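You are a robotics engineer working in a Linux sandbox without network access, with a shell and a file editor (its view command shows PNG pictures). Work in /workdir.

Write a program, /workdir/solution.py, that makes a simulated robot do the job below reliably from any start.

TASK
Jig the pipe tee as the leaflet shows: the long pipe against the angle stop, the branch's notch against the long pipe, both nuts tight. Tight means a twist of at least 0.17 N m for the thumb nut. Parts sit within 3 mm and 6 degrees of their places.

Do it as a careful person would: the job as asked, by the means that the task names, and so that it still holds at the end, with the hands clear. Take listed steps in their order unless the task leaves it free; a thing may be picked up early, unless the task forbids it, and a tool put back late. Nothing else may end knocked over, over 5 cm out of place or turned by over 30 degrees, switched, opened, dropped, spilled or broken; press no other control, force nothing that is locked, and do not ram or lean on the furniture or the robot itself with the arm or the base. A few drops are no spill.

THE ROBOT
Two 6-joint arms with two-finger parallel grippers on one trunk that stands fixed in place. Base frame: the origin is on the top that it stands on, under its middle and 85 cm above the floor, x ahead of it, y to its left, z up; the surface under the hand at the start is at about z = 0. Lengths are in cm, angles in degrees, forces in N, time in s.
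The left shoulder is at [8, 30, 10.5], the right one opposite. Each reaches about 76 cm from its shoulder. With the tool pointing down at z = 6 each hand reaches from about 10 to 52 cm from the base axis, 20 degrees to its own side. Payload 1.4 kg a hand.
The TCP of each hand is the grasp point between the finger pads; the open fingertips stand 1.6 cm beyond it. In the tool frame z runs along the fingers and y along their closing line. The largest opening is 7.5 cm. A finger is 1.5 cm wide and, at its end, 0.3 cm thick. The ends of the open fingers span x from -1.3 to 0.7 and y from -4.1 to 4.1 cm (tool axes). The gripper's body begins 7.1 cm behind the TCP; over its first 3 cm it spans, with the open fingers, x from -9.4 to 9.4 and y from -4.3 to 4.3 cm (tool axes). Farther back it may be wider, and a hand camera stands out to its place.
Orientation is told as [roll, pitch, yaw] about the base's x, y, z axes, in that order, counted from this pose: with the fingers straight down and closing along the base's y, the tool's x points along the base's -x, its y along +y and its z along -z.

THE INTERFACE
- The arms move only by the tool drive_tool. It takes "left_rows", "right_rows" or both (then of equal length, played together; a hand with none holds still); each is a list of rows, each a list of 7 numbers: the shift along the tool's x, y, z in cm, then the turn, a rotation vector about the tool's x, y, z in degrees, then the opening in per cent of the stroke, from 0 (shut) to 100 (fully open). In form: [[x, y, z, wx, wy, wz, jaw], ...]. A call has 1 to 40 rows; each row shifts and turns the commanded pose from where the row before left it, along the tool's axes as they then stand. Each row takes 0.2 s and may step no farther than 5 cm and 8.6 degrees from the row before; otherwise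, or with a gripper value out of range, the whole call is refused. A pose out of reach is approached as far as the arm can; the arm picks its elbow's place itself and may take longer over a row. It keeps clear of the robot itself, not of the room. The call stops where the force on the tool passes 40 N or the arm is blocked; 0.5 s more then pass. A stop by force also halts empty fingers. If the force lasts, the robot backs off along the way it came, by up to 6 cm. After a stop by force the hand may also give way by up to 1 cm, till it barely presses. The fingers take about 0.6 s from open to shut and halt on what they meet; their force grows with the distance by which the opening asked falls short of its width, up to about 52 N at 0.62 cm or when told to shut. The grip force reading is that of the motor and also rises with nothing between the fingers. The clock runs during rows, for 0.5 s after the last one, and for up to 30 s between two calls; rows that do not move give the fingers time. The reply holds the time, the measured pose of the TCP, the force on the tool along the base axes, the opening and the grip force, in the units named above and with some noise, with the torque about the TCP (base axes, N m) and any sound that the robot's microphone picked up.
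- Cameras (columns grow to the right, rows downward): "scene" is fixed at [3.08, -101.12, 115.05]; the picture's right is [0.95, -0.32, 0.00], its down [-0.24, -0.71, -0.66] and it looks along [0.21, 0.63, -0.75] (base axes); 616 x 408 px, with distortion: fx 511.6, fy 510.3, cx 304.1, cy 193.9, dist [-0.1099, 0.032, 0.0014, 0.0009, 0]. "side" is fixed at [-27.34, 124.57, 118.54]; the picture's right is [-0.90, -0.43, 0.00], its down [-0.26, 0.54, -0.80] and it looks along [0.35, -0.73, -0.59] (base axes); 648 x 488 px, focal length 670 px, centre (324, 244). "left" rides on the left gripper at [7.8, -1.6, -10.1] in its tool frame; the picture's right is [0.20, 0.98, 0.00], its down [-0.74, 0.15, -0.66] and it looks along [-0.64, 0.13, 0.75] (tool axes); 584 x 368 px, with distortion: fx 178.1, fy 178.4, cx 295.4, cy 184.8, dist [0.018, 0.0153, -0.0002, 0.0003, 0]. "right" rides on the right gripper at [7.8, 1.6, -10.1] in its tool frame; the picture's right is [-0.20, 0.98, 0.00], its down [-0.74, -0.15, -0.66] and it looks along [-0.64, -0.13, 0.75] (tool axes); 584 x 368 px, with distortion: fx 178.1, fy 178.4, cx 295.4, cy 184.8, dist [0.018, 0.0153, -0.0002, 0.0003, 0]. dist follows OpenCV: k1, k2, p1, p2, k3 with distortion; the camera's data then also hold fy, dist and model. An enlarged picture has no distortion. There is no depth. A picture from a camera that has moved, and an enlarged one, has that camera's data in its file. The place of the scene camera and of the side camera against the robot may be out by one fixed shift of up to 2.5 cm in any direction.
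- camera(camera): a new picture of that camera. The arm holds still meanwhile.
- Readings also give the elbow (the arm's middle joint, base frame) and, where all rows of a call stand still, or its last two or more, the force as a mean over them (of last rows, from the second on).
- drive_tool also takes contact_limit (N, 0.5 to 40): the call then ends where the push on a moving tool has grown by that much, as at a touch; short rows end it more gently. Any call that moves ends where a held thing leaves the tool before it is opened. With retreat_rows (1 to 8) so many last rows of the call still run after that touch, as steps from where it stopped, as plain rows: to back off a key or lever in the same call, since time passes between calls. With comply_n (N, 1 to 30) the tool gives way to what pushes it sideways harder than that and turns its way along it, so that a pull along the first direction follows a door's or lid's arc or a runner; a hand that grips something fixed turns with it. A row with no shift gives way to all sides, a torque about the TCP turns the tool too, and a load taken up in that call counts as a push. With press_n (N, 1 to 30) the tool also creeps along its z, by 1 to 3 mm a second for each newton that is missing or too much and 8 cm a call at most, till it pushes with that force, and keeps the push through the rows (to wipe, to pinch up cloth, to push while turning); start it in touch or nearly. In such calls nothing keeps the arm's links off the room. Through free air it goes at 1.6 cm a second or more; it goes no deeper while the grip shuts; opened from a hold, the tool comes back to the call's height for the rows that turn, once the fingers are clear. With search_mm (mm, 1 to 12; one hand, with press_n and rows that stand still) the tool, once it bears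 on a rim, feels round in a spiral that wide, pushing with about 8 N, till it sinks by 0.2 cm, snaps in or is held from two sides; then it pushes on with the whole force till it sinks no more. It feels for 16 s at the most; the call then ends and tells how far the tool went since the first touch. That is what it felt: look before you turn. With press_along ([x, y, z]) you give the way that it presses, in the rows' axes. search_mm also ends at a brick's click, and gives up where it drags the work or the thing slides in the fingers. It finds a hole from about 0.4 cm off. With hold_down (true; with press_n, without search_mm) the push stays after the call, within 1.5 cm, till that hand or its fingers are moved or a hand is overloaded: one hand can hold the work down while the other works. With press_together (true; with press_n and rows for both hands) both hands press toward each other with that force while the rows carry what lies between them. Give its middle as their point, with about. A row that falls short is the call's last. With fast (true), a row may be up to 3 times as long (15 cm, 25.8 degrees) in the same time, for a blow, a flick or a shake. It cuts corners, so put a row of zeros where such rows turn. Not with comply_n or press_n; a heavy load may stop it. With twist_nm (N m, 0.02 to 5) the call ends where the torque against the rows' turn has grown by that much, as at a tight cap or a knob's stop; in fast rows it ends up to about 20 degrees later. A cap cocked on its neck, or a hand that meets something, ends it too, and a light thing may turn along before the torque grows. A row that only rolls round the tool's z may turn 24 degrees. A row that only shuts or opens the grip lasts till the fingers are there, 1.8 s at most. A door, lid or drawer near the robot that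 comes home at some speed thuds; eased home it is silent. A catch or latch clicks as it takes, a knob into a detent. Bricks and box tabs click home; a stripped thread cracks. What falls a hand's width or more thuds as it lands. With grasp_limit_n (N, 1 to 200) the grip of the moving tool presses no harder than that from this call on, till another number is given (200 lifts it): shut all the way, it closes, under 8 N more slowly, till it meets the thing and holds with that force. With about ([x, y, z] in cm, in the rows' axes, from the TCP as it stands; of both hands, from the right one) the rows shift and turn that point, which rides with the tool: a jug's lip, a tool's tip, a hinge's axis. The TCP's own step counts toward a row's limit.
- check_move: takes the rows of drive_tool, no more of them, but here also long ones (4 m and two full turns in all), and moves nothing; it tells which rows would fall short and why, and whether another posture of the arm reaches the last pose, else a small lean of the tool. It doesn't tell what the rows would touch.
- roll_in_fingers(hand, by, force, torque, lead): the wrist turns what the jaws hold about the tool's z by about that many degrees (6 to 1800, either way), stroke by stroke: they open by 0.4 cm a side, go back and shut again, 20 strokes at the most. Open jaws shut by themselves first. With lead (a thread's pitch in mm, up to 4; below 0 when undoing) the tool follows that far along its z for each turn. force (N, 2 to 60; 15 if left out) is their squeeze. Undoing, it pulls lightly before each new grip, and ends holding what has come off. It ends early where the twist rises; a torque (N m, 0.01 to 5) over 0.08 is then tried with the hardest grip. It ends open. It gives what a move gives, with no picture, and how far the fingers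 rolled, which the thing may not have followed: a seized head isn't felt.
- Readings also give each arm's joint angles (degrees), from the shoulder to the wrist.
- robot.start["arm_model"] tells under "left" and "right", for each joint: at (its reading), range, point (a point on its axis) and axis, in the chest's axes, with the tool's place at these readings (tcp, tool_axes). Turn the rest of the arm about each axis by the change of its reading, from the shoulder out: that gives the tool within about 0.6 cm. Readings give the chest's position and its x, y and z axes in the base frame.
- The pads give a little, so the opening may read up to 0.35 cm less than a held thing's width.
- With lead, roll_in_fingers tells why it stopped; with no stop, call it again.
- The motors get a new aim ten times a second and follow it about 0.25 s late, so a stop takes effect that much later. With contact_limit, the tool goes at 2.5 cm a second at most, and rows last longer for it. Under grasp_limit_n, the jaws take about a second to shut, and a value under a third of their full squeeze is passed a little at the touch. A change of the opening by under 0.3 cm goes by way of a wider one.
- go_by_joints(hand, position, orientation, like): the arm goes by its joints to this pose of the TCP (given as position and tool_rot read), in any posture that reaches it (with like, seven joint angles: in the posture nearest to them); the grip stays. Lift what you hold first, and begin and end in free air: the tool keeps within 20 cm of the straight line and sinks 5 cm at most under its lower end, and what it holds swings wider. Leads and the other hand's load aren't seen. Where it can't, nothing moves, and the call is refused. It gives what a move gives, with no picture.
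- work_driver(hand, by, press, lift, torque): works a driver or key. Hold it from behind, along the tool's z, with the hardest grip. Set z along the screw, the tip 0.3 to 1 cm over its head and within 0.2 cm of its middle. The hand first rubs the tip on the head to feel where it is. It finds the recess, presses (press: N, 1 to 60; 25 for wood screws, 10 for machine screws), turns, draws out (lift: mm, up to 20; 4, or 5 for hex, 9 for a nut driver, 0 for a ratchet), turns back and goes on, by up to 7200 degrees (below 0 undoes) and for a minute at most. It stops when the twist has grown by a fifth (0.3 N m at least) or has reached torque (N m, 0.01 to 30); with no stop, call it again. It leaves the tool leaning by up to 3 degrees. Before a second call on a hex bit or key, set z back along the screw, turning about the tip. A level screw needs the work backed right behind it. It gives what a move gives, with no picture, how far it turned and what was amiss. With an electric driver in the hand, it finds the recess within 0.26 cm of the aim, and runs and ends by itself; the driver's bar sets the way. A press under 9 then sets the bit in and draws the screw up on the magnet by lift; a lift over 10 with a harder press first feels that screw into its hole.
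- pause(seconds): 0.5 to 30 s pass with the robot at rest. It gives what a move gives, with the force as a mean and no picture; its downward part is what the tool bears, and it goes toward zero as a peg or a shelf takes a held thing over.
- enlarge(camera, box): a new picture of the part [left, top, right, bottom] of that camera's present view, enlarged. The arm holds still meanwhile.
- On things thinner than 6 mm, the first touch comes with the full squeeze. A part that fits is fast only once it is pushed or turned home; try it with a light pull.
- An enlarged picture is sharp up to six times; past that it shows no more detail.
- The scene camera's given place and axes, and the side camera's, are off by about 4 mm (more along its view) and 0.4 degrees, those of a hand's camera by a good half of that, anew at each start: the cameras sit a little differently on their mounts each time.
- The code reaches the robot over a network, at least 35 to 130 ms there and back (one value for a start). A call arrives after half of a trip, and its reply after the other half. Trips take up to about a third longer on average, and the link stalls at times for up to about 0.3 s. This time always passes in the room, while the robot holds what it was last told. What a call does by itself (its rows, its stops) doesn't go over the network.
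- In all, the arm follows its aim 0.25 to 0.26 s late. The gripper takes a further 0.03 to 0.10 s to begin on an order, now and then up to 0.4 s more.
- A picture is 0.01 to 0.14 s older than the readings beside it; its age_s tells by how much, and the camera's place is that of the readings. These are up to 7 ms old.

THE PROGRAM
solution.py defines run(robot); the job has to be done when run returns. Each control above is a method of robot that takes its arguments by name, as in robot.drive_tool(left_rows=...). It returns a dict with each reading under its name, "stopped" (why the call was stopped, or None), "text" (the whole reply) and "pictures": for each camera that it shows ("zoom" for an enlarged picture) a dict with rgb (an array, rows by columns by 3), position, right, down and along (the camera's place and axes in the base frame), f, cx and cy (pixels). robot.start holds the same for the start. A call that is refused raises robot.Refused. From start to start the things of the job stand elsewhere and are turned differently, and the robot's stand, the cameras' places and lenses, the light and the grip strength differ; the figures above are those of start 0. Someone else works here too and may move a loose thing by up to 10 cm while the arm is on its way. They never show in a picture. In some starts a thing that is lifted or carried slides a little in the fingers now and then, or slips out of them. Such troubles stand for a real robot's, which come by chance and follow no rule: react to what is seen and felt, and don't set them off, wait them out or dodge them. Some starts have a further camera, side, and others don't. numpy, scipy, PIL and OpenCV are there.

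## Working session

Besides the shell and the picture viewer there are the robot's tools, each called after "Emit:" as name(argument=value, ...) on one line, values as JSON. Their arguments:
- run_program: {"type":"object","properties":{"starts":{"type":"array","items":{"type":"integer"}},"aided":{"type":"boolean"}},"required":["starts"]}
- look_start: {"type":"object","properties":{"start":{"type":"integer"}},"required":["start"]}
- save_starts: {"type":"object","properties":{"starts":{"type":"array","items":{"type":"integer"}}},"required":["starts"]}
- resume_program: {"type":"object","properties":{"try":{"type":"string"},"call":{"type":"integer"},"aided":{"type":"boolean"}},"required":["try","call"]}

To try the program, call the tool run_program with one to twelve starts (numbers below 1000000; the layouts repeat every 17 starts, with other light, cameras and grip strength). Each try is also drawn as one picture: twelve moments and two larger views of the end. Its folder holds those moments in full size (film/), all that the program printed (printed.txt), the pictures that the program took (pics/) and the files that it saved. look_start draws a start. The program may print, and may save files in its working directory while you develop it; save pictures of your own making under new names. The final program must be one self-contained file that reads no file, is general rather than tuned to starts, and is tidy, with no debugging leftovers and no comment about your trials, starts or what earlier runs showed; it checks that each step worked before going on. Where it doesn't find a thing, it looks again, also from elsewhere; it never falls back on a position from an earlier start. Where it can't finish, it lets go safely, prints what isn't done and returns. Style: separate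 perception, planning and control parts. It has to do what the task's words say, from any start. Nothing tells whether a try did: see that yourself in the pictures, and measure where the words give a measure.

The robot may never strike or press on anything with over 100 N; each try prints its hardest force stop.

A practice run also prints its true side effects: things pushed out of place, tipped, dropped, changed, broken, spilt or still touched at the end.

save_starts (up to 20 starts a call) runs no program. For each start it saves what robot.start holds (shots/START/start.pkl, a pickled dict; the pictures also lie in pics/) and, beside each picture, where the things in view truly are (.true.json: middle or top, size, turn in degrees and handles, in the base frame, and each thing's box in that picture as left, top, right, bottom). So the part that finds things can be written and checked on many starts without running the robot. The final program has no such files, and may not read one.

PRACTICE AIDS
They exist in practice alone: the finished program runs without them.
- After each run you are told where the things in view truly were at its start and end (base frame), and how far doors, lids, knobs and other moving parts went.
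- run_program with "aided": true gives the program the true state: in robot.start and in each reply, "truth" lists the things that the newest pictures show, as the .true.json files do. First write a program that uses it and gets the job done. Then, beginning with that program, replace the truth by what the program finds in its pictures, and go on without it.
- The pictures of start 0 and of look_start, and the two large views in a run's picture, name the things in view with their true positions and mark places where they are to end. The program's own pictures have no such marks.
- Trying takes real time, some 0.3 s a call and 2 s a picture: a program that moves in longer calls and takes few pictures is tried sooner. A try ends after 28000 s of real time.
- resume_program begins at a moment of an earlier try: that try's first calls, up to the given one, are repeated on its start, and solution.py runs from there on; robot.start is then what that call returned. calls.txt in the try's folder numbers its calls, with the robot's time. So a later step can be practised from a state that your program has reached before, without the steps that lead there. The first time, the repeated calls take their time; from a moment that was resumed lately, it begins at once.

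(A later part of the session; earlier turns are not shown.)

```bash
cd /workdir && wc -l src/*.py && cat src/j_skills.py
```

```text
   230 src/a_geometry.py
   159 src/b_shapes.py
   383 src/c_parts.py
   235 src/d_vision.py
    64 src/e_calibration.py
   423 src/f_search.py
   179 src/g_planning.py
   223 src/h_routes.py
   255 src/i_control.py
   367 src/j_skills.py
   317 src/k_job.py
  2835 total


class Handling:
    """Takes a part up and puts it down with one arm, by sight and by touch."""

    SEARCH = ((0, 0), (1, 0), (-1, 0), (0, 1), (0, -1), (2, 0), (-2, 0), (1, 1), (-1, -1), (1, -1), (-1, 1))

    def __init__(self, arm, scene, part):
        self.arm, self.scene, self.part, self.kind = arm, scene, part, part.kind

    def locate(self, on_plate=False, prior=LYING):
        """Look at the part where it lies; gives the view."""
        arm, part = self.arm, self.part
        view = arm.look(self.kind.region(part.pose, 5.0 if on_plate else 2.0))
        view = on_plate and arm.sight_plate(self.scene, view) or view
        merit, pose = follow_loose(view, self.scene, part, prior)
        if merit < self.kind.convincing:
            raise Lost(part)
        part.pose = pose
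        return view

    def study(self):
        """Look at the ends of a pipe, which the views from close by do not show."""
        arm, part = self.arm, self.part
        views = []
        for side in (-1, 1):
            outward = side * part.pose[:3, 2]
            end = part.middle + (self.kind.shape.corners[:, 2].max() - 1.0) * outward
            for view in arm.tour(self.scene, end + lattice(*[(-2.2, 2.2)] * 3), 1, 0, (10, 19), outward + Z):
                if self.scene.over_plate(part.middle, 4):
                    arm.sight_plate(self.scene, arm.look(apply(self.scene.plate, PLATE.points)))
                views.append(view.placed(arm.camera))
        merit, pose = study_pipe(views, self.scene, part)
        if merit < self.kind.convincing:
            raise Lost(part)
        part.pose = pose

    def inspect(self):
        """Go and look whether a part that has been seated is still there."""
        if self.kind.is_pipe:
            return self.study()
        for _ in self.arm.tour(self.scene, self.kind.region(self.part.pose, 0.0), 1):
            self.locate(True)

    def regard(self, with_plate):
        """Look how the part sits in the fingers, and where the plate is from there."""
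        arm = self.arm
        region = self.kind.region(arm.tool @ arm.hold, 1.0)
        if with_plate:
            region = np.r_[region, ring(7, PLATE_HEIGHT, *arm.tool[:2, 3], count=8)]
        view = arm.look(region)
        view = with_plate and arm.sight_plate(self.scene, view) or view
        merit, pose = follow_held(view, self.scene, self.part, arm.tool, arm.hold)
        if merit > self.kind.convincing:
            arm.hold = inverse(arm.tool) @ pose
        self.part.pose = arm.tool @ arm.hold

    def standoff(self, grasp):
        """The shift that takes the fingertips from a grasp to just clear of the part."""
        tool = self.part.pose @ grasp
        way = approach_line(tool)
        reach = (apply(self.part.pose, self.kind.shape.corners) - apply(tool, GRIPPER.END * Z)) @ way
        return min(reach.max() + 0.8, 4.5) * way

    def grip(self, stance, force):
        """Bring the fingers around the part and shut them."""
        arm, part = self.arm, self.part
        part.pose, part.step = self.kind.nearest(part.pose, stance.pose), None
        standoff = self.standoff(stance.grasp)
        arm.visit(self.scene, raised(arm, moved(part.pose @ stance.grasp, standoff), 2.5))
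        arm.open(stance.opening)
        views = []
        for _ in range(2):
            views.append(self.locate())
            if len(views) > 1 and not self.kind.is_pipe:
                part.pose = triangulate(views, self.scene, part)
            distance, angle = gap(part.pose @ stance.grasp, stance.pose @ stance.grasp)
            if distance > 1.5 or angle > 12:
                raise Trouble(f"the {self.kind.name} lies otherwise than planned")
            arm.alight(moved(part.pose @ stance.grasp, standoff), unit(standoff), 0.1)
        if arm.feel(part.pose @ stance.grasp, 7) > 0.3:
            raise Trouble(f"the fingers met something on their way around the {self.kind.name}")
        if not self.kind.is_pipe:
            part.pose = triangulate(views + [arm.look(self.kind.region(part.pose, 1.0))], self.scene, part)
        note("at grasp", difference(part.pose @ stance.grasp, arm.tool) / [1, 1, 1, DEG, DEG, DEG])
        if not arm.shut(stance.width, force):
            raise Trouble(f"the fingers did not close on the {self.kind.name} as they should")
        slid = apply(inverse(arm.tool) @ part.pose, stance.grasp[:3, 3])
        arm.held, arm.hold = part, shift(slid[0], 0, slid[2]) @ stance.hold

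    def take(self, stance):
        self.grip(stance, 50)
        self.arm.line(moved(self.arm.tool, stance.rise * Z), 0.5)
        self.regard(False)

    def roll_back(self, stance, roll, way):
        """Roll the branch back by so many degrees where it lies in its vee block, and push it home along a way."""
        arm = self.arm
        self.grip(stance, 15)
        goal = swung(arm.tool, self.part.middle, rot(-roll * DEG * self.part.pose[:3, 2]))
        for _ in range(2):
            arm.drive(stepped(arm.tool, goal, 0.2, 1.5))
            note("rolled", difference(goal, arm.tool) / [1, 1, 1, DEG, DEG, DEG], arm.reading("contact_force"))
        arm.line(moved(arm.tool, 0.45 * way), 0.1, contact_limit=6)
        note("pushed", difference(goal, arm.tool) / [1, 1, 1, DEG, DEG, DEG], arm.reading("contact_force"))
        self.release(stance.opening)

    def shove(self, tool, stroke):
        """Push the part along with the shut fingertips, from a pose behind it."""
        arm, back = self.arm, -tool[:3, 2]
        arm.visit(self.scene, raised(arm, moved(tool, 4 * back), 3))
        arm.open(0.05)
        arm.alight(moved(tool, 3.2 * back), back, 0.15)
        if arm.feel(tool, 7) < 0.5:
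            arm.feel(moved(tool, stroke), 12)
            self.part.pose = moved(self.part.pose, (arm.tool - tool)[:3, 3] * [1, 1, 0])
        arm.line(moved(arm.tool, 4 * back - 0.5 * unit(stroke)), 0.6)

    def hover(self, goal, height):
        """Bring the held part exactly over a pose."""
        arm, above = self.arm, moved(goal, height * Z)
        arm.visit(self.scene, raised(arm, above @ inverse(arm.hold), 1.6))
        for turn in range(5):
            self.regard(True)
            miss = difference(above, self.part.pose)
            note("hover", miss / [1, 1, 1, DEG, DEG, DEG])
            slack = 1.0 if turn < 3 else 2.5
            if turn and norm(miss[:2]) < 0.1 * slack and abs(miss[2]) < 0.5 and norm(miss[3:]) < slack * DEG:
                if arm.misses > 1:
                    raise Trouble("the fixture plate is not where it was")
                return
            if arm.solve(above @ inverse(arm.hold))[1] < 1:
                raise Trouble(f"the {self.kind.name} has slid too far in the fingers")
            arm.alight(above @ inverse(arm.hold))
        raise Trouble(f"the {self.kind.name} does not come to its place")

    def lower(self, goal, beyond=0.35):
        """Lower the held part to a pose and a little beyond; gives its height over the pose when it bears."""
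        arm = self.arm
        arm.feel(moved(arm.tool, ((goal - arm.tool @ arm.hold)[2, 3] - beyond) * Z), 7)
        return (arm.tool @ arm.hold - goal)[2, 3]

    def lower_at(self, goal, height):
        """Lift the held part off what it bears on, bring it over a pose, and lower it again."""
        arm = self.arm
        arm.line(moved(arm.tool, max(height + 0.3 - (arm.tool @ arm.hold - goal)[2, 3], 0.4) * Z), 0.3)
        arm.alight(moved(goal, (height + 0.3) * Z) @ inverse(arm.hold), Z, 0.05)
        return self.lower(goal)

    def gauge(self, excess):
        """The held part bears on something while it seems to be higher by an excess. The camera tells least along its
        line of sight, so that is where it has been misjudged."""
        arm = self.arm
        sight = unit(self.part.middle - arm.camera[:3, 3])
        if abs(excess) > 0.9:
            raise Trouble(f"the {self.kind.name} met something on its way down")
        error = np.r_[sight[:2] * np.clip(excess / sight[2], -0.45, 0.45), excess]
        arm.hold = inverse(arm.tool) @ moved(arm.tool @ arm.hold, -error)
        note("gauge", error)

    def insert(self, goal, entry):
        """Lower the held part into its holes. If it lands on their rims, try around that place."""
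        along = unit((self.part.middle - self.arm.camera[:3, 3]) * [1, 1, 0])
        across, home = np.cross(Z, along), 0.3 if self.kind is NUT else 0.6
        if self.kind is NUT:  # it sinks so little that the height of the stud's tip has to be felt first
            height = self.lower_at(moved(goal, 0.6 * across), entry + 0.5)
            if height < -0.25:
                raise Trouble("the stud is not where it should be")
        else:
            height = self.lower(goal)
            note("lowered", height)
            if height < home:
                return
        self.gauge(height - entry)
        height = entry
        for ahead, aside in self.SEARCH:
            height = self.lower_at(moved(goal, 0.16 * (ahead * along + aside * across)), max(height, entry))
            note("lowered", height)
            if height < home:
                return
        raise Trouble(f"the {self.kind.name} does not go home")

    def slide(self, goal, way):
        """Slide the held pipe along its vee blocks until it touches. The joints' friction may feign a touch, so a stop
        counts only if the next push gets no farther."""
        arm, stalls = self.arm, 0
        arm.line(moved(arm.tool, 0.25 * Z), 0.15)
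        for _ in range(8):
            left, force = (goal - arm.tool @ arm.hold)[:3, 3] @ way, 3 + 5 * self.kind.mass + 2 * stalls
            stopped = arm.line(moved(arm.tool, (max(left, 0) + 0.5) * way), 0.3, contact_limit=force)
            now = (goal - arm.tool @ arm.hold)[:3, 3] @ way
            note("slide", "%.2f %.2f" % (left, now), bool(stopped), arm.reading("contact_force"))
            stalls = stalls + 1 if now > left - 0.1 else 0
            if stalls > (2 if now > 0.4 else bool(stopped)) or now < -self.kind.mass * 2:
                break
        self.lower(goal, 0.2)

    def release(self, opening):
        arm, part = self.arm, self.part
        part.pose = arm.tool @ arm.hold
        standoff = self.standoff(inverse(arm.hold))
        arm.open(opening)
        arm.still(2)
        arm.held = None
        arm.line(moved(arm.tool, standoff), 0.6)

    def pull_free(self):
        """Lift the held part a little; if it is stuck, leave it where it is."""
        arm = self.arm
        if all(arm.line(moved(arm.tool, 1.5 * Z), 0.3, contact_limit=14) for _ in range(2)):
            self.release(arm.reading("opening") + 1.2)
            self.locate(True)

    def put(self, stance, step):
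        """Put the held part down on its way, or seat it for a step."""
        part = self.part
        if stance.use == "take":
            self.hover(stance.pose, 0.8)
            if self.lower(stance.pose) > 0.7:
                raise Trouble(f"the {self.kind.name} met something on its way down")
        else:
            slide = self.scene.plate[:3, :3] @ step.slide
            self.hover(moved(stance.pose, -slide), step.entry + 0.7)
            self.insert(moved(stance.pose, -slide), step.entry)
            if slide.any():
                self.slide(stance.pose, unit(slide))
        self.release(stance.opening)
        if self.kind.is_pipe:
            self.study()
        elif stance.use == "seat":
            part.pose = stance.pose
            self.locate(True, SEATED)
        else:
            self.locate(True)
        note("put", difference(stance.pose, self.kind.nearest(part.pose, stance.pose)) / [1, 1, 1, DEG, DEG, DEG])
        if stance.use == "seat":
            if not step.fits(self.scene.plate, part.pose):
                raise Trouble(f"{step.name} does not sit right")
            part.pose, part.step = stance.pose, step


class Screwing:
    """Turns a nut that sits on its stud, stroke by stroke, with the hand as upright over it as the wrist allows."""

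    WIDTH, OPENING = 2.48, 3.9
    STEP = 8.0   # degrees a row
    TWIST = 0.3  # N m: well over the 0.17 that counts as tight, since the joints' friction blurs the reading

    def __init__(self, arms, scene, nut):
        self.scene, self.nut = scene, nut
        self.foot = moved(scene.plate @ nut.step.seat, (CLAMP_HEIGHT - THREAD_HEIGHT) * Z)  # where it meets the clamp
        choices = list(itertools.product(arms, (0, 10, 20), (0, 2, 4, 6)))
        spans = [self.adopt(*choice) for choice in choices]
        merits = [min(span, 170) - 99 * (span < 60) + 30 * (not arm.parked) - pitch - 8 * tilt
                  for span, (arm, pitch, tilt) in zip(spans, choices)]
        self.adopt(*choices[np.argmax(merits)])
        note("screwing", self.arm.hand, choices[np.argmax(merits)][1:], self.first, self.last)

    def adopt(self, arm, pitch, tilt):
        """Choose the arm, its hand's pitch about the closing line and its tilt outward (degrees); gives through how
        wide an angle it can then turn."""
        self.arm, self.tilt = arm, outward_tilt(arm, self.foot, tilt)
        self.grasp = frame(TOOL_DOWN, 1.05 * Z) @ spin(Y, -pitch) @ shift(z=-1.05)
        angles = np.arange(0, 720, 3.0)
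        labels, count = ndimage.label(arm.solve(self.tool(angles, 0.4))[1] > 3)
        widest = angles[labels == 1 + np.argmax(np.bincount(labels)[1:])] if count else [0.0]
        self.first, self.last = widest[0], widest[-1]
        return self.span

    @property
    def span(self):
        return self.last - self.first

    @property
    def height(self):
        """Of the nut above the clamp."""
        return (self.nut.pose - self.foot)[2, 3]

    def tool(self, angle, lift=0.0):
        """The hand's pose at the nut, turned clockwise by so many degrees."""
        nut = moved(self.foot, (max(self.height, 0) + lift) * Z)
        return swung(nut @ spin(Z, -np.asarray(angle)) @ self.grasp, apply(nut, NUT.middle), self.tilt)

    def angle(self, near):
        turn = -angle_about(Z, self.tool(near)[:3, 0], self.arm.tool[:3, 0]) / DEG
        return near + turn

    def measure(self):
        """Look how far down the nut has come. One that has been turned cannot have got away."""
        arm = self.arm
        view = arm.look(np.r_[NUT.region(self.nut.pose, 1.0), ring(8, PLATE_HEIGHT, *self.foot[:2, 3], count=8)])
        view = arm.sight_plate(self.scene, view) or view
        merit, pose = follow_loose(view, self.scene, self.nut, prior_information((0.03, 0.03, 0.3, 0.3, 0.3, 0.3)))
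        note("nut height", self.height, (pose - self.foot)[2, 3])
        if merit > NUT.convincing and norm((pose - self.foot)[:2, 3]) < 1.0:
            return (pose - self.foot)[2, 3]
        if self.height > THREAD_HEIGHT - CLAMP_HEIGHT - LEAD / 2:
            raise Lost(self.nut)
        return self.height

    def __enter__(self):
        """Bring the open fingers around the nut."""
        arm, angles = self.arm, np.linspace(self.first, self.last, 20)
        middle = angles[np.argmax(arm.solve(self.tool(angles, 1.5))[1])]
        if self.span < 30:
            raise Trouble("no hand can turn the nut")
        arm.visit(self.scene, raised(arm, self.tool(middle, 1.6), 1.5))
        arm.open(self.OPENING)
        seen = self.measure()
        if seen < self.height - 0.4:
            self.nut.pose = moved(self.foot, max(seen, 0) * Z)
        arm.alight(arm.forward(raised(arm, self.tool(middle), 1.4)), Z, 0.1)
        if arm.feel(self.tool(middle), 7) > 0.3:
            raise Trouble("the fingers met something on their way around the nut")
        self.at = middle
        return self

    def __exit__(self, failure, *_):
        if not failure:
            self.arm.line(self.arm.forward(raised(self.arm, self.arm.tool, 2.5)), 0.6)

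    def swing(self, goal, step, sink=0.0, **options):
        """Turn the hand to an angle, by so many degrees a row; tells whether that was stopped."""
        angles = np.linspace(self.at, goal, int(np.ceil(abs(goal - self.at) / step)) + 2)[1:]
        stopped = self.arm.drive(moved(self.tool(angles), -np.outer(np.linspace(0, sink, len(angles)), Z)), **options)
        self.at = self.angle((self.at + goal) / 2)
        return bool(stopped)

    def stroke(self, most, grip, twist, step):
        """Take the nut afresh and turn it by up to so many degrees; gives how far, and whether it resisted."""
        arm, start = self.arm, max(self.last - most, self.first)
        if self.at > start + 5:
            self.swing(start, self.STEP)
        if not arm.shut(self.WIDTH, grip):
            raise Trouble("the fingers did not close on the nut as they should")
        start, goal = self.at, min(self.at + most, self.last)
        resisted = self.swing(goal, step, 0.05 + LEAD * (goal - start) / 360, twist_nm=twist)
        note("stroke", "%.0f" % (self.at - start), resisted, "h %.2f" % self.height, arm.reading("moment"), arm.reading("contact_force"), (arm.tool - self.tool(self.at))[:3, 3])
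        self.nut.pose = moved(self.nut.pose, -LEAD * (self.at - start) / 360 * Z)
        arm.open(self.OPENING)
        return self.at - start, resisted

    def run_down(self):
        """Spin the nut down until it is about to meet the clamp, which one nut alone would tip."""
        for _ in range(3):
            for _ in range(60):
                if self.height < 0.005:
                    break
                turned, resisted = self.stroke(self.height / LEAD * 360, 15, 0.15, self.STEP)
                if resisted and turned < 20:
                    break
            seen = self.measure()
            self.nut.pose = moved(self.foot, (seen > 0.25) * (seen - 0.08) * Z)
            if seen <= 0.25:
                return
        raise Trouble("a nut does not run down its stud")

    def tighten(self, most):
        """Turn the nut, by at most so many degrees a stroke, until it twice withstands the twist without giving."""
        firm = 0
        for _ in range(24):
            turned, resisted = self.stroke(most, 50, self.TWIST, 3.5 if not firm else 2.0)
            firm = firm + 1 if resisted and (not firm or turned < 25) else int(resisted)
            if firm >= 2:
                return
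            most = 60 if resisted else most
        raise Trouble("a nut does not get tight")
```

```bash
cd /workdir && cat src/k_job.py && cat dev/wrap.py dev/cfg.json dev/x.py
```

```text
# ============================================================================
# The job
# ============================================================================

class Job:
    MOST_ATTEMPTS = 30  # at one piece of the work, counting each carry and each recovery

    def __init__(self, robot):
        self.done = set()
        self.link = Link(robot)
        self.arms = [Arm(self.link, hand) for hand in HANDS]
        self.arms[0].partner, self.arms[1].partner = self.arms[::-1]
        self.scene = Scene(shift(200, 0, PLATE_HEIGHT))

    @property
    def workers(self):
        """The arms that have been calibrated."""
        return [arm for arm in self.arms if arm.calibrated]

    def look_out(self, arm, heading):
        """A wide view from high up; the heading counts in degrees towards the arm's own side."""
        arm.visit(self.scene, tucked(arm, np.sign(arm.kinematics.base[1]) * heading * DEG))
        return arm.look()

    def find_fixture(self):
        """Look round until two views agree on the plate's place."""
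        seen = []
        for arm, heading in itertools.product(self.arms, (-15, -45, 15, 45)):
            plate = find_plate(self.look_out(arm, heading), arm.tool)
            if plate is not None:
                for other in seen:
                    other = min(other @ HALF_TURNS, key=lambda pose: gap(pose, plate)[1])
                    distance, angle = gap(plate, other)
                    if distance < 3.5 and angle < 10:
                        self.scene = Scene(nudge(plate, difference(other, plate) / 2))
                        return True
                seen.append(plate)
        raise Trouble("the fixture plate is not to be seen")

    def plate_views(self, arm, count, seed):
        """Go and see the plate from several sides; gives the views that show it."""
        targets = apply(self.scene.plate, lattice(np.linspace(-11, 11, 4), np.linspace(-16, 16, 6), [0]))
        views = [arm.sight_plate(self.scene, view) for view in arm.tour(self.scene, targets, count, seed, (15, 20))]
        return [view for view in views if view]

    def calibrate(self, arm):
        """Learn an arm's errors from pictures of the plate, anew if too few of them agree; gives these."""
        for seed in (0, 3):
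            arm.calibration, arm.calibrated, views = Calibration(arm.kinematics), False, []
            for turn in range(3):
                views += self.plate_views(arm, 6 - len(views), seed + turn) if len(views) < 6 else []
            if len(views) >= 4:
                arm.calibrated = True
                return views
        return []

    def survey(self, centre, count, reach=16.0, seed=0):
        """Views of the table around a point, by the arm that is nearest."""
        arm = min(self.workers, key=lambda arm: norm(arm.calibration.base - centre))
        steps = np.linspace(-reach, reach, 7)
        return list(arm.tour(self.scene, centre * [1, 1, 0] + lattice(steps, steps, [2.5]), count, seed))

    def missing(self, kind):
        return sum(step.kind is kind for step in STEPS) - sum(part.kind is kind for part in self.scene.parts)

    def detect(self, views, low, high, fallen=False):
        """Add the missing parts that the views show within the bounds; gives the places of doubtful ones."""
        kinds = [kind for kind in KINDS if self.missing(kind)]
        note("detect", views, low, high, kinds)
        hull = Hull(views, low, high, {kind.colour for kind in kinds}, self.scene.slabs())
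        doubtful = []
        for kind in kinds:
            parts, places = find_parts(views, hull, kind, self.missing(kind), self.scene, fallen)
            self.scene.parts += parts
            doubtful += sorted(places, key=lambda item: -item[0])[:self.missing(kind)]
        note("parts", [(part.kind.name[:4], part.middle.round(1)) for part in self.scene.parts if part.kind in kinds])
        return [place for _, place in doubtful]

    def search(self, places, seed=0):
        """Look around these places, then all over the work area and beyond it, until no part is missing.
        Wherever something doubtful shows, take a closer look."""
        corners = np.concatenate([slab.corners for slab in self.scene.slabs()])
        low, high = corners.min(0), corners.max(0)
        start = places[0] if places else self.scene.plate[:3, 3]
        patches = lattice([low[0] + 1, high[0] - 4, high[0] + 14], np.linspace(low[1], high[1], 5), [0])
        patches = sorted(patches, key=lambda patch: norm(patch - start) + 30 * (patch[0] > high[0]))
        seen = []
        for centre in list(places) + patches:
            for reach in (12.0, 4.0):
                if not any(map(self.missing, KINDS)):
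                    return
                views = self.survey(centre, 4, reach, seed + len(seen))
                doubtful = self.detect(views, centre - reach - 9, centre + reach + 9, True) if views else []
                doubtful = [place for place in doubtful if all(norm(place - other) > 3 for other in seen)]
                if not doubtful:
                    break
                centre = doubtful[0]
                seen += [centre] * (reach > 4)

    def take_stock(self):
        """Calibrate the arms that can work at the plate, and find the boards and the parts."""
        scene, views = self.scene, []
        for arm in self.arms[::-1] if self.arms[0].parked else self.arms:
            if norm(arm.kinematics.base - scene.plate[:3, 3]) < 62:
                close = self.calibrate(arm)
                if close:
                    scene.plate = orient_plate(close, scene.plate) if not views else scene.plate
                    views += close + [self.look_out(arm, heading) for heading in (-50, 0, 50)]
        if not self.workers:
            raise Trouble("the fixture plate is not seen clearly enough")
        middle = scene.plate[:3, 3]
        scene.boards = find_boards(views, middle - (30, 60, 0), middle + (30, 60, 0))
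        for board in sorted(scene.boards, key=lambda board: board[1, 3]):
            views += self.survey(board[:3, 3], 4)
        corners = np.concatenate([slab.corners for slab in scene.slabs()])
        low, high = corners.min(0) - 12, corners.max(0) + 12
        scene.boards = find_boards(views, low, high)
        self.search(self.detect(views, low, high))
        return True

    def seated(self, step):
        return next((part for part in self.scene.parts if part.step is step), None)

    def nearest_worker(self, part):
        return min(self.workers, key=lambda arm: norm(arm.calibration.base - part.middle))

    def candidates(self, kind):
        """The loose parts of a kind, the nearest first. Those on the plate, where they are in the way, come alone."""
        parts = [part for part in self.scene.parts if part.kind is kind and not part.step]
        parts = [part for part in parts if self.scene.over_plate(part.middle, 1.0)] or parts
        return sorted(parts, key=lambda part: norm(part.middle - self.scene.plate[:3, 3]))

    def dislodge(self, parts, step, setbacks):
        """No hand can take these parts: push one to a better place, or else doubt what has been seen of them."""
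        if setbacks:
            part = parts[setbacks % len(parts)]
            Handling(self.nearest_worker(part), self.scene, part).inspect()
            plan = plan_shove(self.workers, self.scene, part, setbacks)
            note("shove", plan and (plan[0].hand, plan[1][:3, 3], plan[1][:3, 2], plan[2]))
            if plan:
                Handling(plan[0], self.scene, part).shove(*plan[1:])
                raise Lost(part, how="had to be pushed to a better place")
        places = np.array([apply(self.scene.plate, step.seat[:3, 3])] + [part.middle for part in parts])
        near = [part for part in self.scene.parts if not part.step and norm(places - part.middle).min() < 14]
        raise Lost(*parts, *(part for part in near if part not in parts), how="seems to be out of reach")

    def advance(self, step, setbacks):
        """Make one carry towards a step; tells whether the step is done."""
        if self.seated(step):
            return True
        holder = next((arm for arm in self.arms if arm.held), None)
        if holder and holder.held.kind is not step.kind:
            self.let_go(holder)
            return False
        parts = [holder.held] if holder else self.candidates(step.kind)
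        if not parts:
            self.search([], setbacks)
            raise Trouble(f"no {step.kind.name} was in sight")
        if step.kind.is_pipe and not holder:
            Handling(self.nearest_worker(parts[0]), self.scene, parts[0]).study()
        for part in parts:
            if not holder and step.fits(self.scene.plate, part.pose):
                part.pose, part.step = self.scene.plate @ step.seat, step
                return True
        cost, stances, part = np.inf, [], None
        for candidate in parts:
            plan = (*plan_carry(self.workers, self.scene, candidate, step, setbacks), candidate)
            cost, stances, part = plan if plan[0] < cost else (cost, stances, part)
            if cost < 8.0 and not setbacks:
                break
        if not stances:
            if not holder:
                self.dislodge(parts, step, setbacks)
            self.let_go(holder)
            raise Trouble(f"the hands cannot get the {step.kind.name} to its place")
        handling = Handling(stances[0].arm, self.scene, part)
        if not holder:
            handling.take(stances[0])
        handling.put(stances[1], step)
        return part.step is step

    def fit_nut(self, step, setbacks):
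        """Put a nut on its stud and run it down; tells whether that is done."""
        if not self.advance(step, setbacks):
            return False
        with Screwing(self.workers, self.scene, self.seated(step)) as screwing:
            screwing.run_down()
        return True

    def tighten(self, step, most):
        with Screwing(self.workers, self.scene, self.seated(step)) as screwing:
            screwing.tighten(most)
        return True

    def recheck(self, kind):
        """See that a seated part which nothing holds has stayed in place; if not, its step is open again."""
        part = next((part for part in self.scene.parts if part.kind is kind and part.step), None)
        if not part:
            return None
        step, part.step = part.step, None
        self.done.discard(f"setting {step.name}")
        Handling(self.nearest_worker(part), self.scene, part).inspect()
        if not step.fits(self.scene.plate, part.pose):
            return None
        part.step = step
        return part

    def straighten(self, limit, setbacks):
        """Keep the branch's roll within a limit (degrees): it lies loose, and may turn while other work goes on."""
        for turn in range(4):
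            branch = self.recheck(BRANCH)
            if not branch:
                return False
            step = branch.step
            roll = step.miss(self.scene.plate, branch.pose)[1][2]
            note("roll", roll)
            if abs(roll) < min(limit + turn + setbacks, 6 + setbacks):
                return True
            stances = plan_carry(self.workers, self.scene, branch, step, setbacks)[1]
            if not stances:
                break
            Handling(stances[0].arm, self.scene, branch).roll_back(stances[0], roll, self.scene.plate[:3, 0])
            branch.step = step
        raise Trouble("the branch does not lie straight")

    def let_go(self, arm):
        """Lower what a hand holds until it bears on something, and open the fingers."""
        handling = Handling(arm, self.scene, arm.held)
        lowest = apply(arm.tool @ arm.hold, arm.held.kind.shape.corners)[:, 2].min()
        arm.feel(moved(arm.tool, -(lowest + 0.3) * Z), 7)
        handling.release(arm.reading("opening") + 1.5)

    def back_off(self):
        """Draw the working hand back from whatever it touches."""
        for arm in self.arms:
            if not arm.parked:
                if arm.held:
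                    Handling(arm, self.scene, arm.held).pull_free()
                elif arm.jaw == 0:
                    arm.open(arm.reading("opening") + 1.2)
                arm.line(arm.forward(raised(arm, arm.tool, 3.5)), 0.6)

    def recover(self, trouble, setbacks):
        """Get clear, see that the plate is in place, find what has been lost, and look at what it may have struck."""
        if isinstance(trouble, Lost):
            self.scene.parts = [part for part in self.scene.parts if part not in trouble.parts]
            self.done -= {f"setting {part.step.name}" for part in trouble.parts if part.step}
        if isinstance(trouble, Bumped) and Space(self.scene, self.arms[0]).excursion(trouble.point[None]) > 3:
            self.scene.furniture.append(drum(4, 0, max(trouble.point[2], 1), *trouble.point[:2]))
        self.back_off()
        for arm in self.workers:
            if arm.misses and not arm.parked:
                self.plate_views(arm, 2, setbacks)
        if isinstance(trouble, Lost):
            self.search([part.middle for part in trouble.parts], setbacks)
        if isinstance(trouble, Dropped) and self.scene.over_plate(trouble.parts[0].middle, 5):
            seated = [part.kind for part in self.scene.parts if part.step]
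            for kind, holder in ((STOP, PIN), (LONG_PIPE, CLAMP)):
                if holder not in seated:
                    self.recheck(kind)

    def tasks(self):
        """The work in the leaflet's order: for each piece its name and an attempt, which is given the number of
        setbacks so far and tells whether the piece is done."""
        tasks = {"finding the fixture": lambda _: self.find_fixture(), "finding the parts": lambda _: self.take_stock()}
        for step in STEPS:
            tasks[f"setting {step.name}"] = functools.partial(self.fit_nut if step.kind is NUT else self.advance, step)
            if step.kind is BRANCH:
                tasks["checking the branch"] = functools.partial(self.straighten, 4.5)
        tasks["straightening the branch"] = functools.partial(self.straighten, 2.5)
        tasks["tightening the second nut"] = lambda _: self.tighten(STEPS[-1], 240)
        tasks["tightening the first nut"] = lambda _: self.tighten(STEPS[-2], 90)
        tasks["checking the branch once more"] = functools.partial(self.straighten, 5.0)
        return tasks

    def work(self):
        """Make attempts at the first piece of work that is open until none is; gives the names of those left undone."""
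        tasks, attempts, setbacks, trouble = self.tasks(), collections.Counter(), collections.Counter(), None
        while True:
            undone = [name for name in tasks if name not in self.done]
            name = undone[0] if undone else None
            if not undone or attempts[name] >= self.MOST_ATTEMPTS:
                return undone
            attempts[name] += 1
            try:
                if trouble:
                    self.recover(trouble, setbacks[name])
                    trouble = None
                    continue
                note("step", name)
                if tasks[name](setbacks[name]):
                    self.done.add(name)
                    note("done", name)
            except Trouble as new_trouble:
                trouble = new_trouble
                setbacks[name] += 1
                print(f"While {name}: {trouble}.")
                note("trouble", trouble)

    def withdraw(self):
        """Leave the hands empty and clear of the work."""
        for arm in self.arms * 2:
            try:
                if arm.held:
                    self.let_go(arm)
                arm.park(self.scene)
            except Trouble as trouble:
                print(f"While drawing back the {arm.hand} arm: {trouble}.")


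def run(robot):
    job = Job(robot)
    undone = job.work()
    print(f"Giving up. Not done: {', '.join(undone)}." if undone else "The tee is jigged and both nuts are tight.")
    job.withdraw()
import sys; sys.path[:0]=['/workdir/dev']
from hooks import *
import json,resource
def run(robot):
    S=load();L=install(S,robot);log=L['log'];cfg=json.load(open('/workdir/dev/cfg.json'))
    try:
        if robot.start['time_s']>0.5:
            job,L['start']=load_state(S,robot);L['job']=job
        else:
            job=L['job']=S.Job(robot);L['start']=dict(robot.start)
        exec(open(cfg['script']).read(),dict(S.__dict__,S=S,job=job,L=L,log=log,robot=robot,start=int(os.getcwd().split('start')[-1])))
    except Stop: log('stopped as asked')
    except Exception: log(traceback.format_exc()[-900:]);print(traceback.format_exc()[-150:])
    pickle.dump(dict(notes=L['notes'],calls=L['calls'],plate=job.scene.plate),open('out.pkl','wb'));print('real %.0f cpu %.0f MB %.0f'%(time.time()-L['t0'],time.process_time(),resource.getrusage(0).ru_maxrss/1e3))
{"script":"/workdir/dev/x.py","troubles":3}
import random as _r
rng=_r.Random(start)
insert0=Handling.insert
def insert(self,goal,entry):
    arm=self.arm
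    if self.kind in (PIN,VEE,CLAMP,NUT):
        for size in (0.15,0.25,0.35):
            a=rng.uniform(0,6.28);off=size*np.array([np.cos(a),np.sin(a),0])
            hold=arm.hold
            h=self.lower_at(moved(goal,off),entry+0.3)
            t0=job.link.readings['time_s'];p0=arm.tool
            arm.still(3,press_n=10,search_mm=5,press_along=(-arm.tool[2,:3]).tolist())
            r=job.link.readings
            log('SEARCH',self.kind,off,'h %.2f -> %.2f'%(h,(arm.tool@arm.hold-goal)[2,3]),'t %.1f'%(r['time_s']-t0),'at',(arm.tool@arm.hold-goal)[:2,3],'F',arm.reading('contact_force'),'|',r['stopped'],'|',[l for l in r['text'].split('\n') if ':' not in l[:24]])
            arm.line(moved(arm.tool,(entry+0.9-(arm.tool@arm.hold-goal)[2,3])*Z),0.3)
            self.hover(goal,entry+0.7)
            log('SLID',difference(arm.hold,hold)/[1,1,1,DEG,DEG,DEG],[(t['name'],t['centre'],t['yaw']) for t in L['truth'] if t['name'] in('angle stop','fixture plate')])
    insert0(self,goal,entry)
Handling.insert=insert
Job.fit_nut=Job.advance
job.done|={"tightening the second nut","tightening the first nut","checking the branch","straightening the branch","checking the branch once more"}
if start==72: L['until']='setting the vee block behind the studs'
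else:
    job.done|={f"setting {s.name}" for s in STEPS[:3]+STEPS[5:6]+STEPS[7:8]};L['until']='setting the first thumb nut'
    Handling.slide=lambda self,goal,way:(self.arm.line(moved(self.arm.tool,1.3*way),0.3))
    Step.fits0=Step.fits
    Step.fits=lambda s,plate,pose:s.fits0(plate,pose) or s.kind is LONG_PIPE and norm(s.miss(plate,pose)[0])<1
log('UNDONE',job.work())
```

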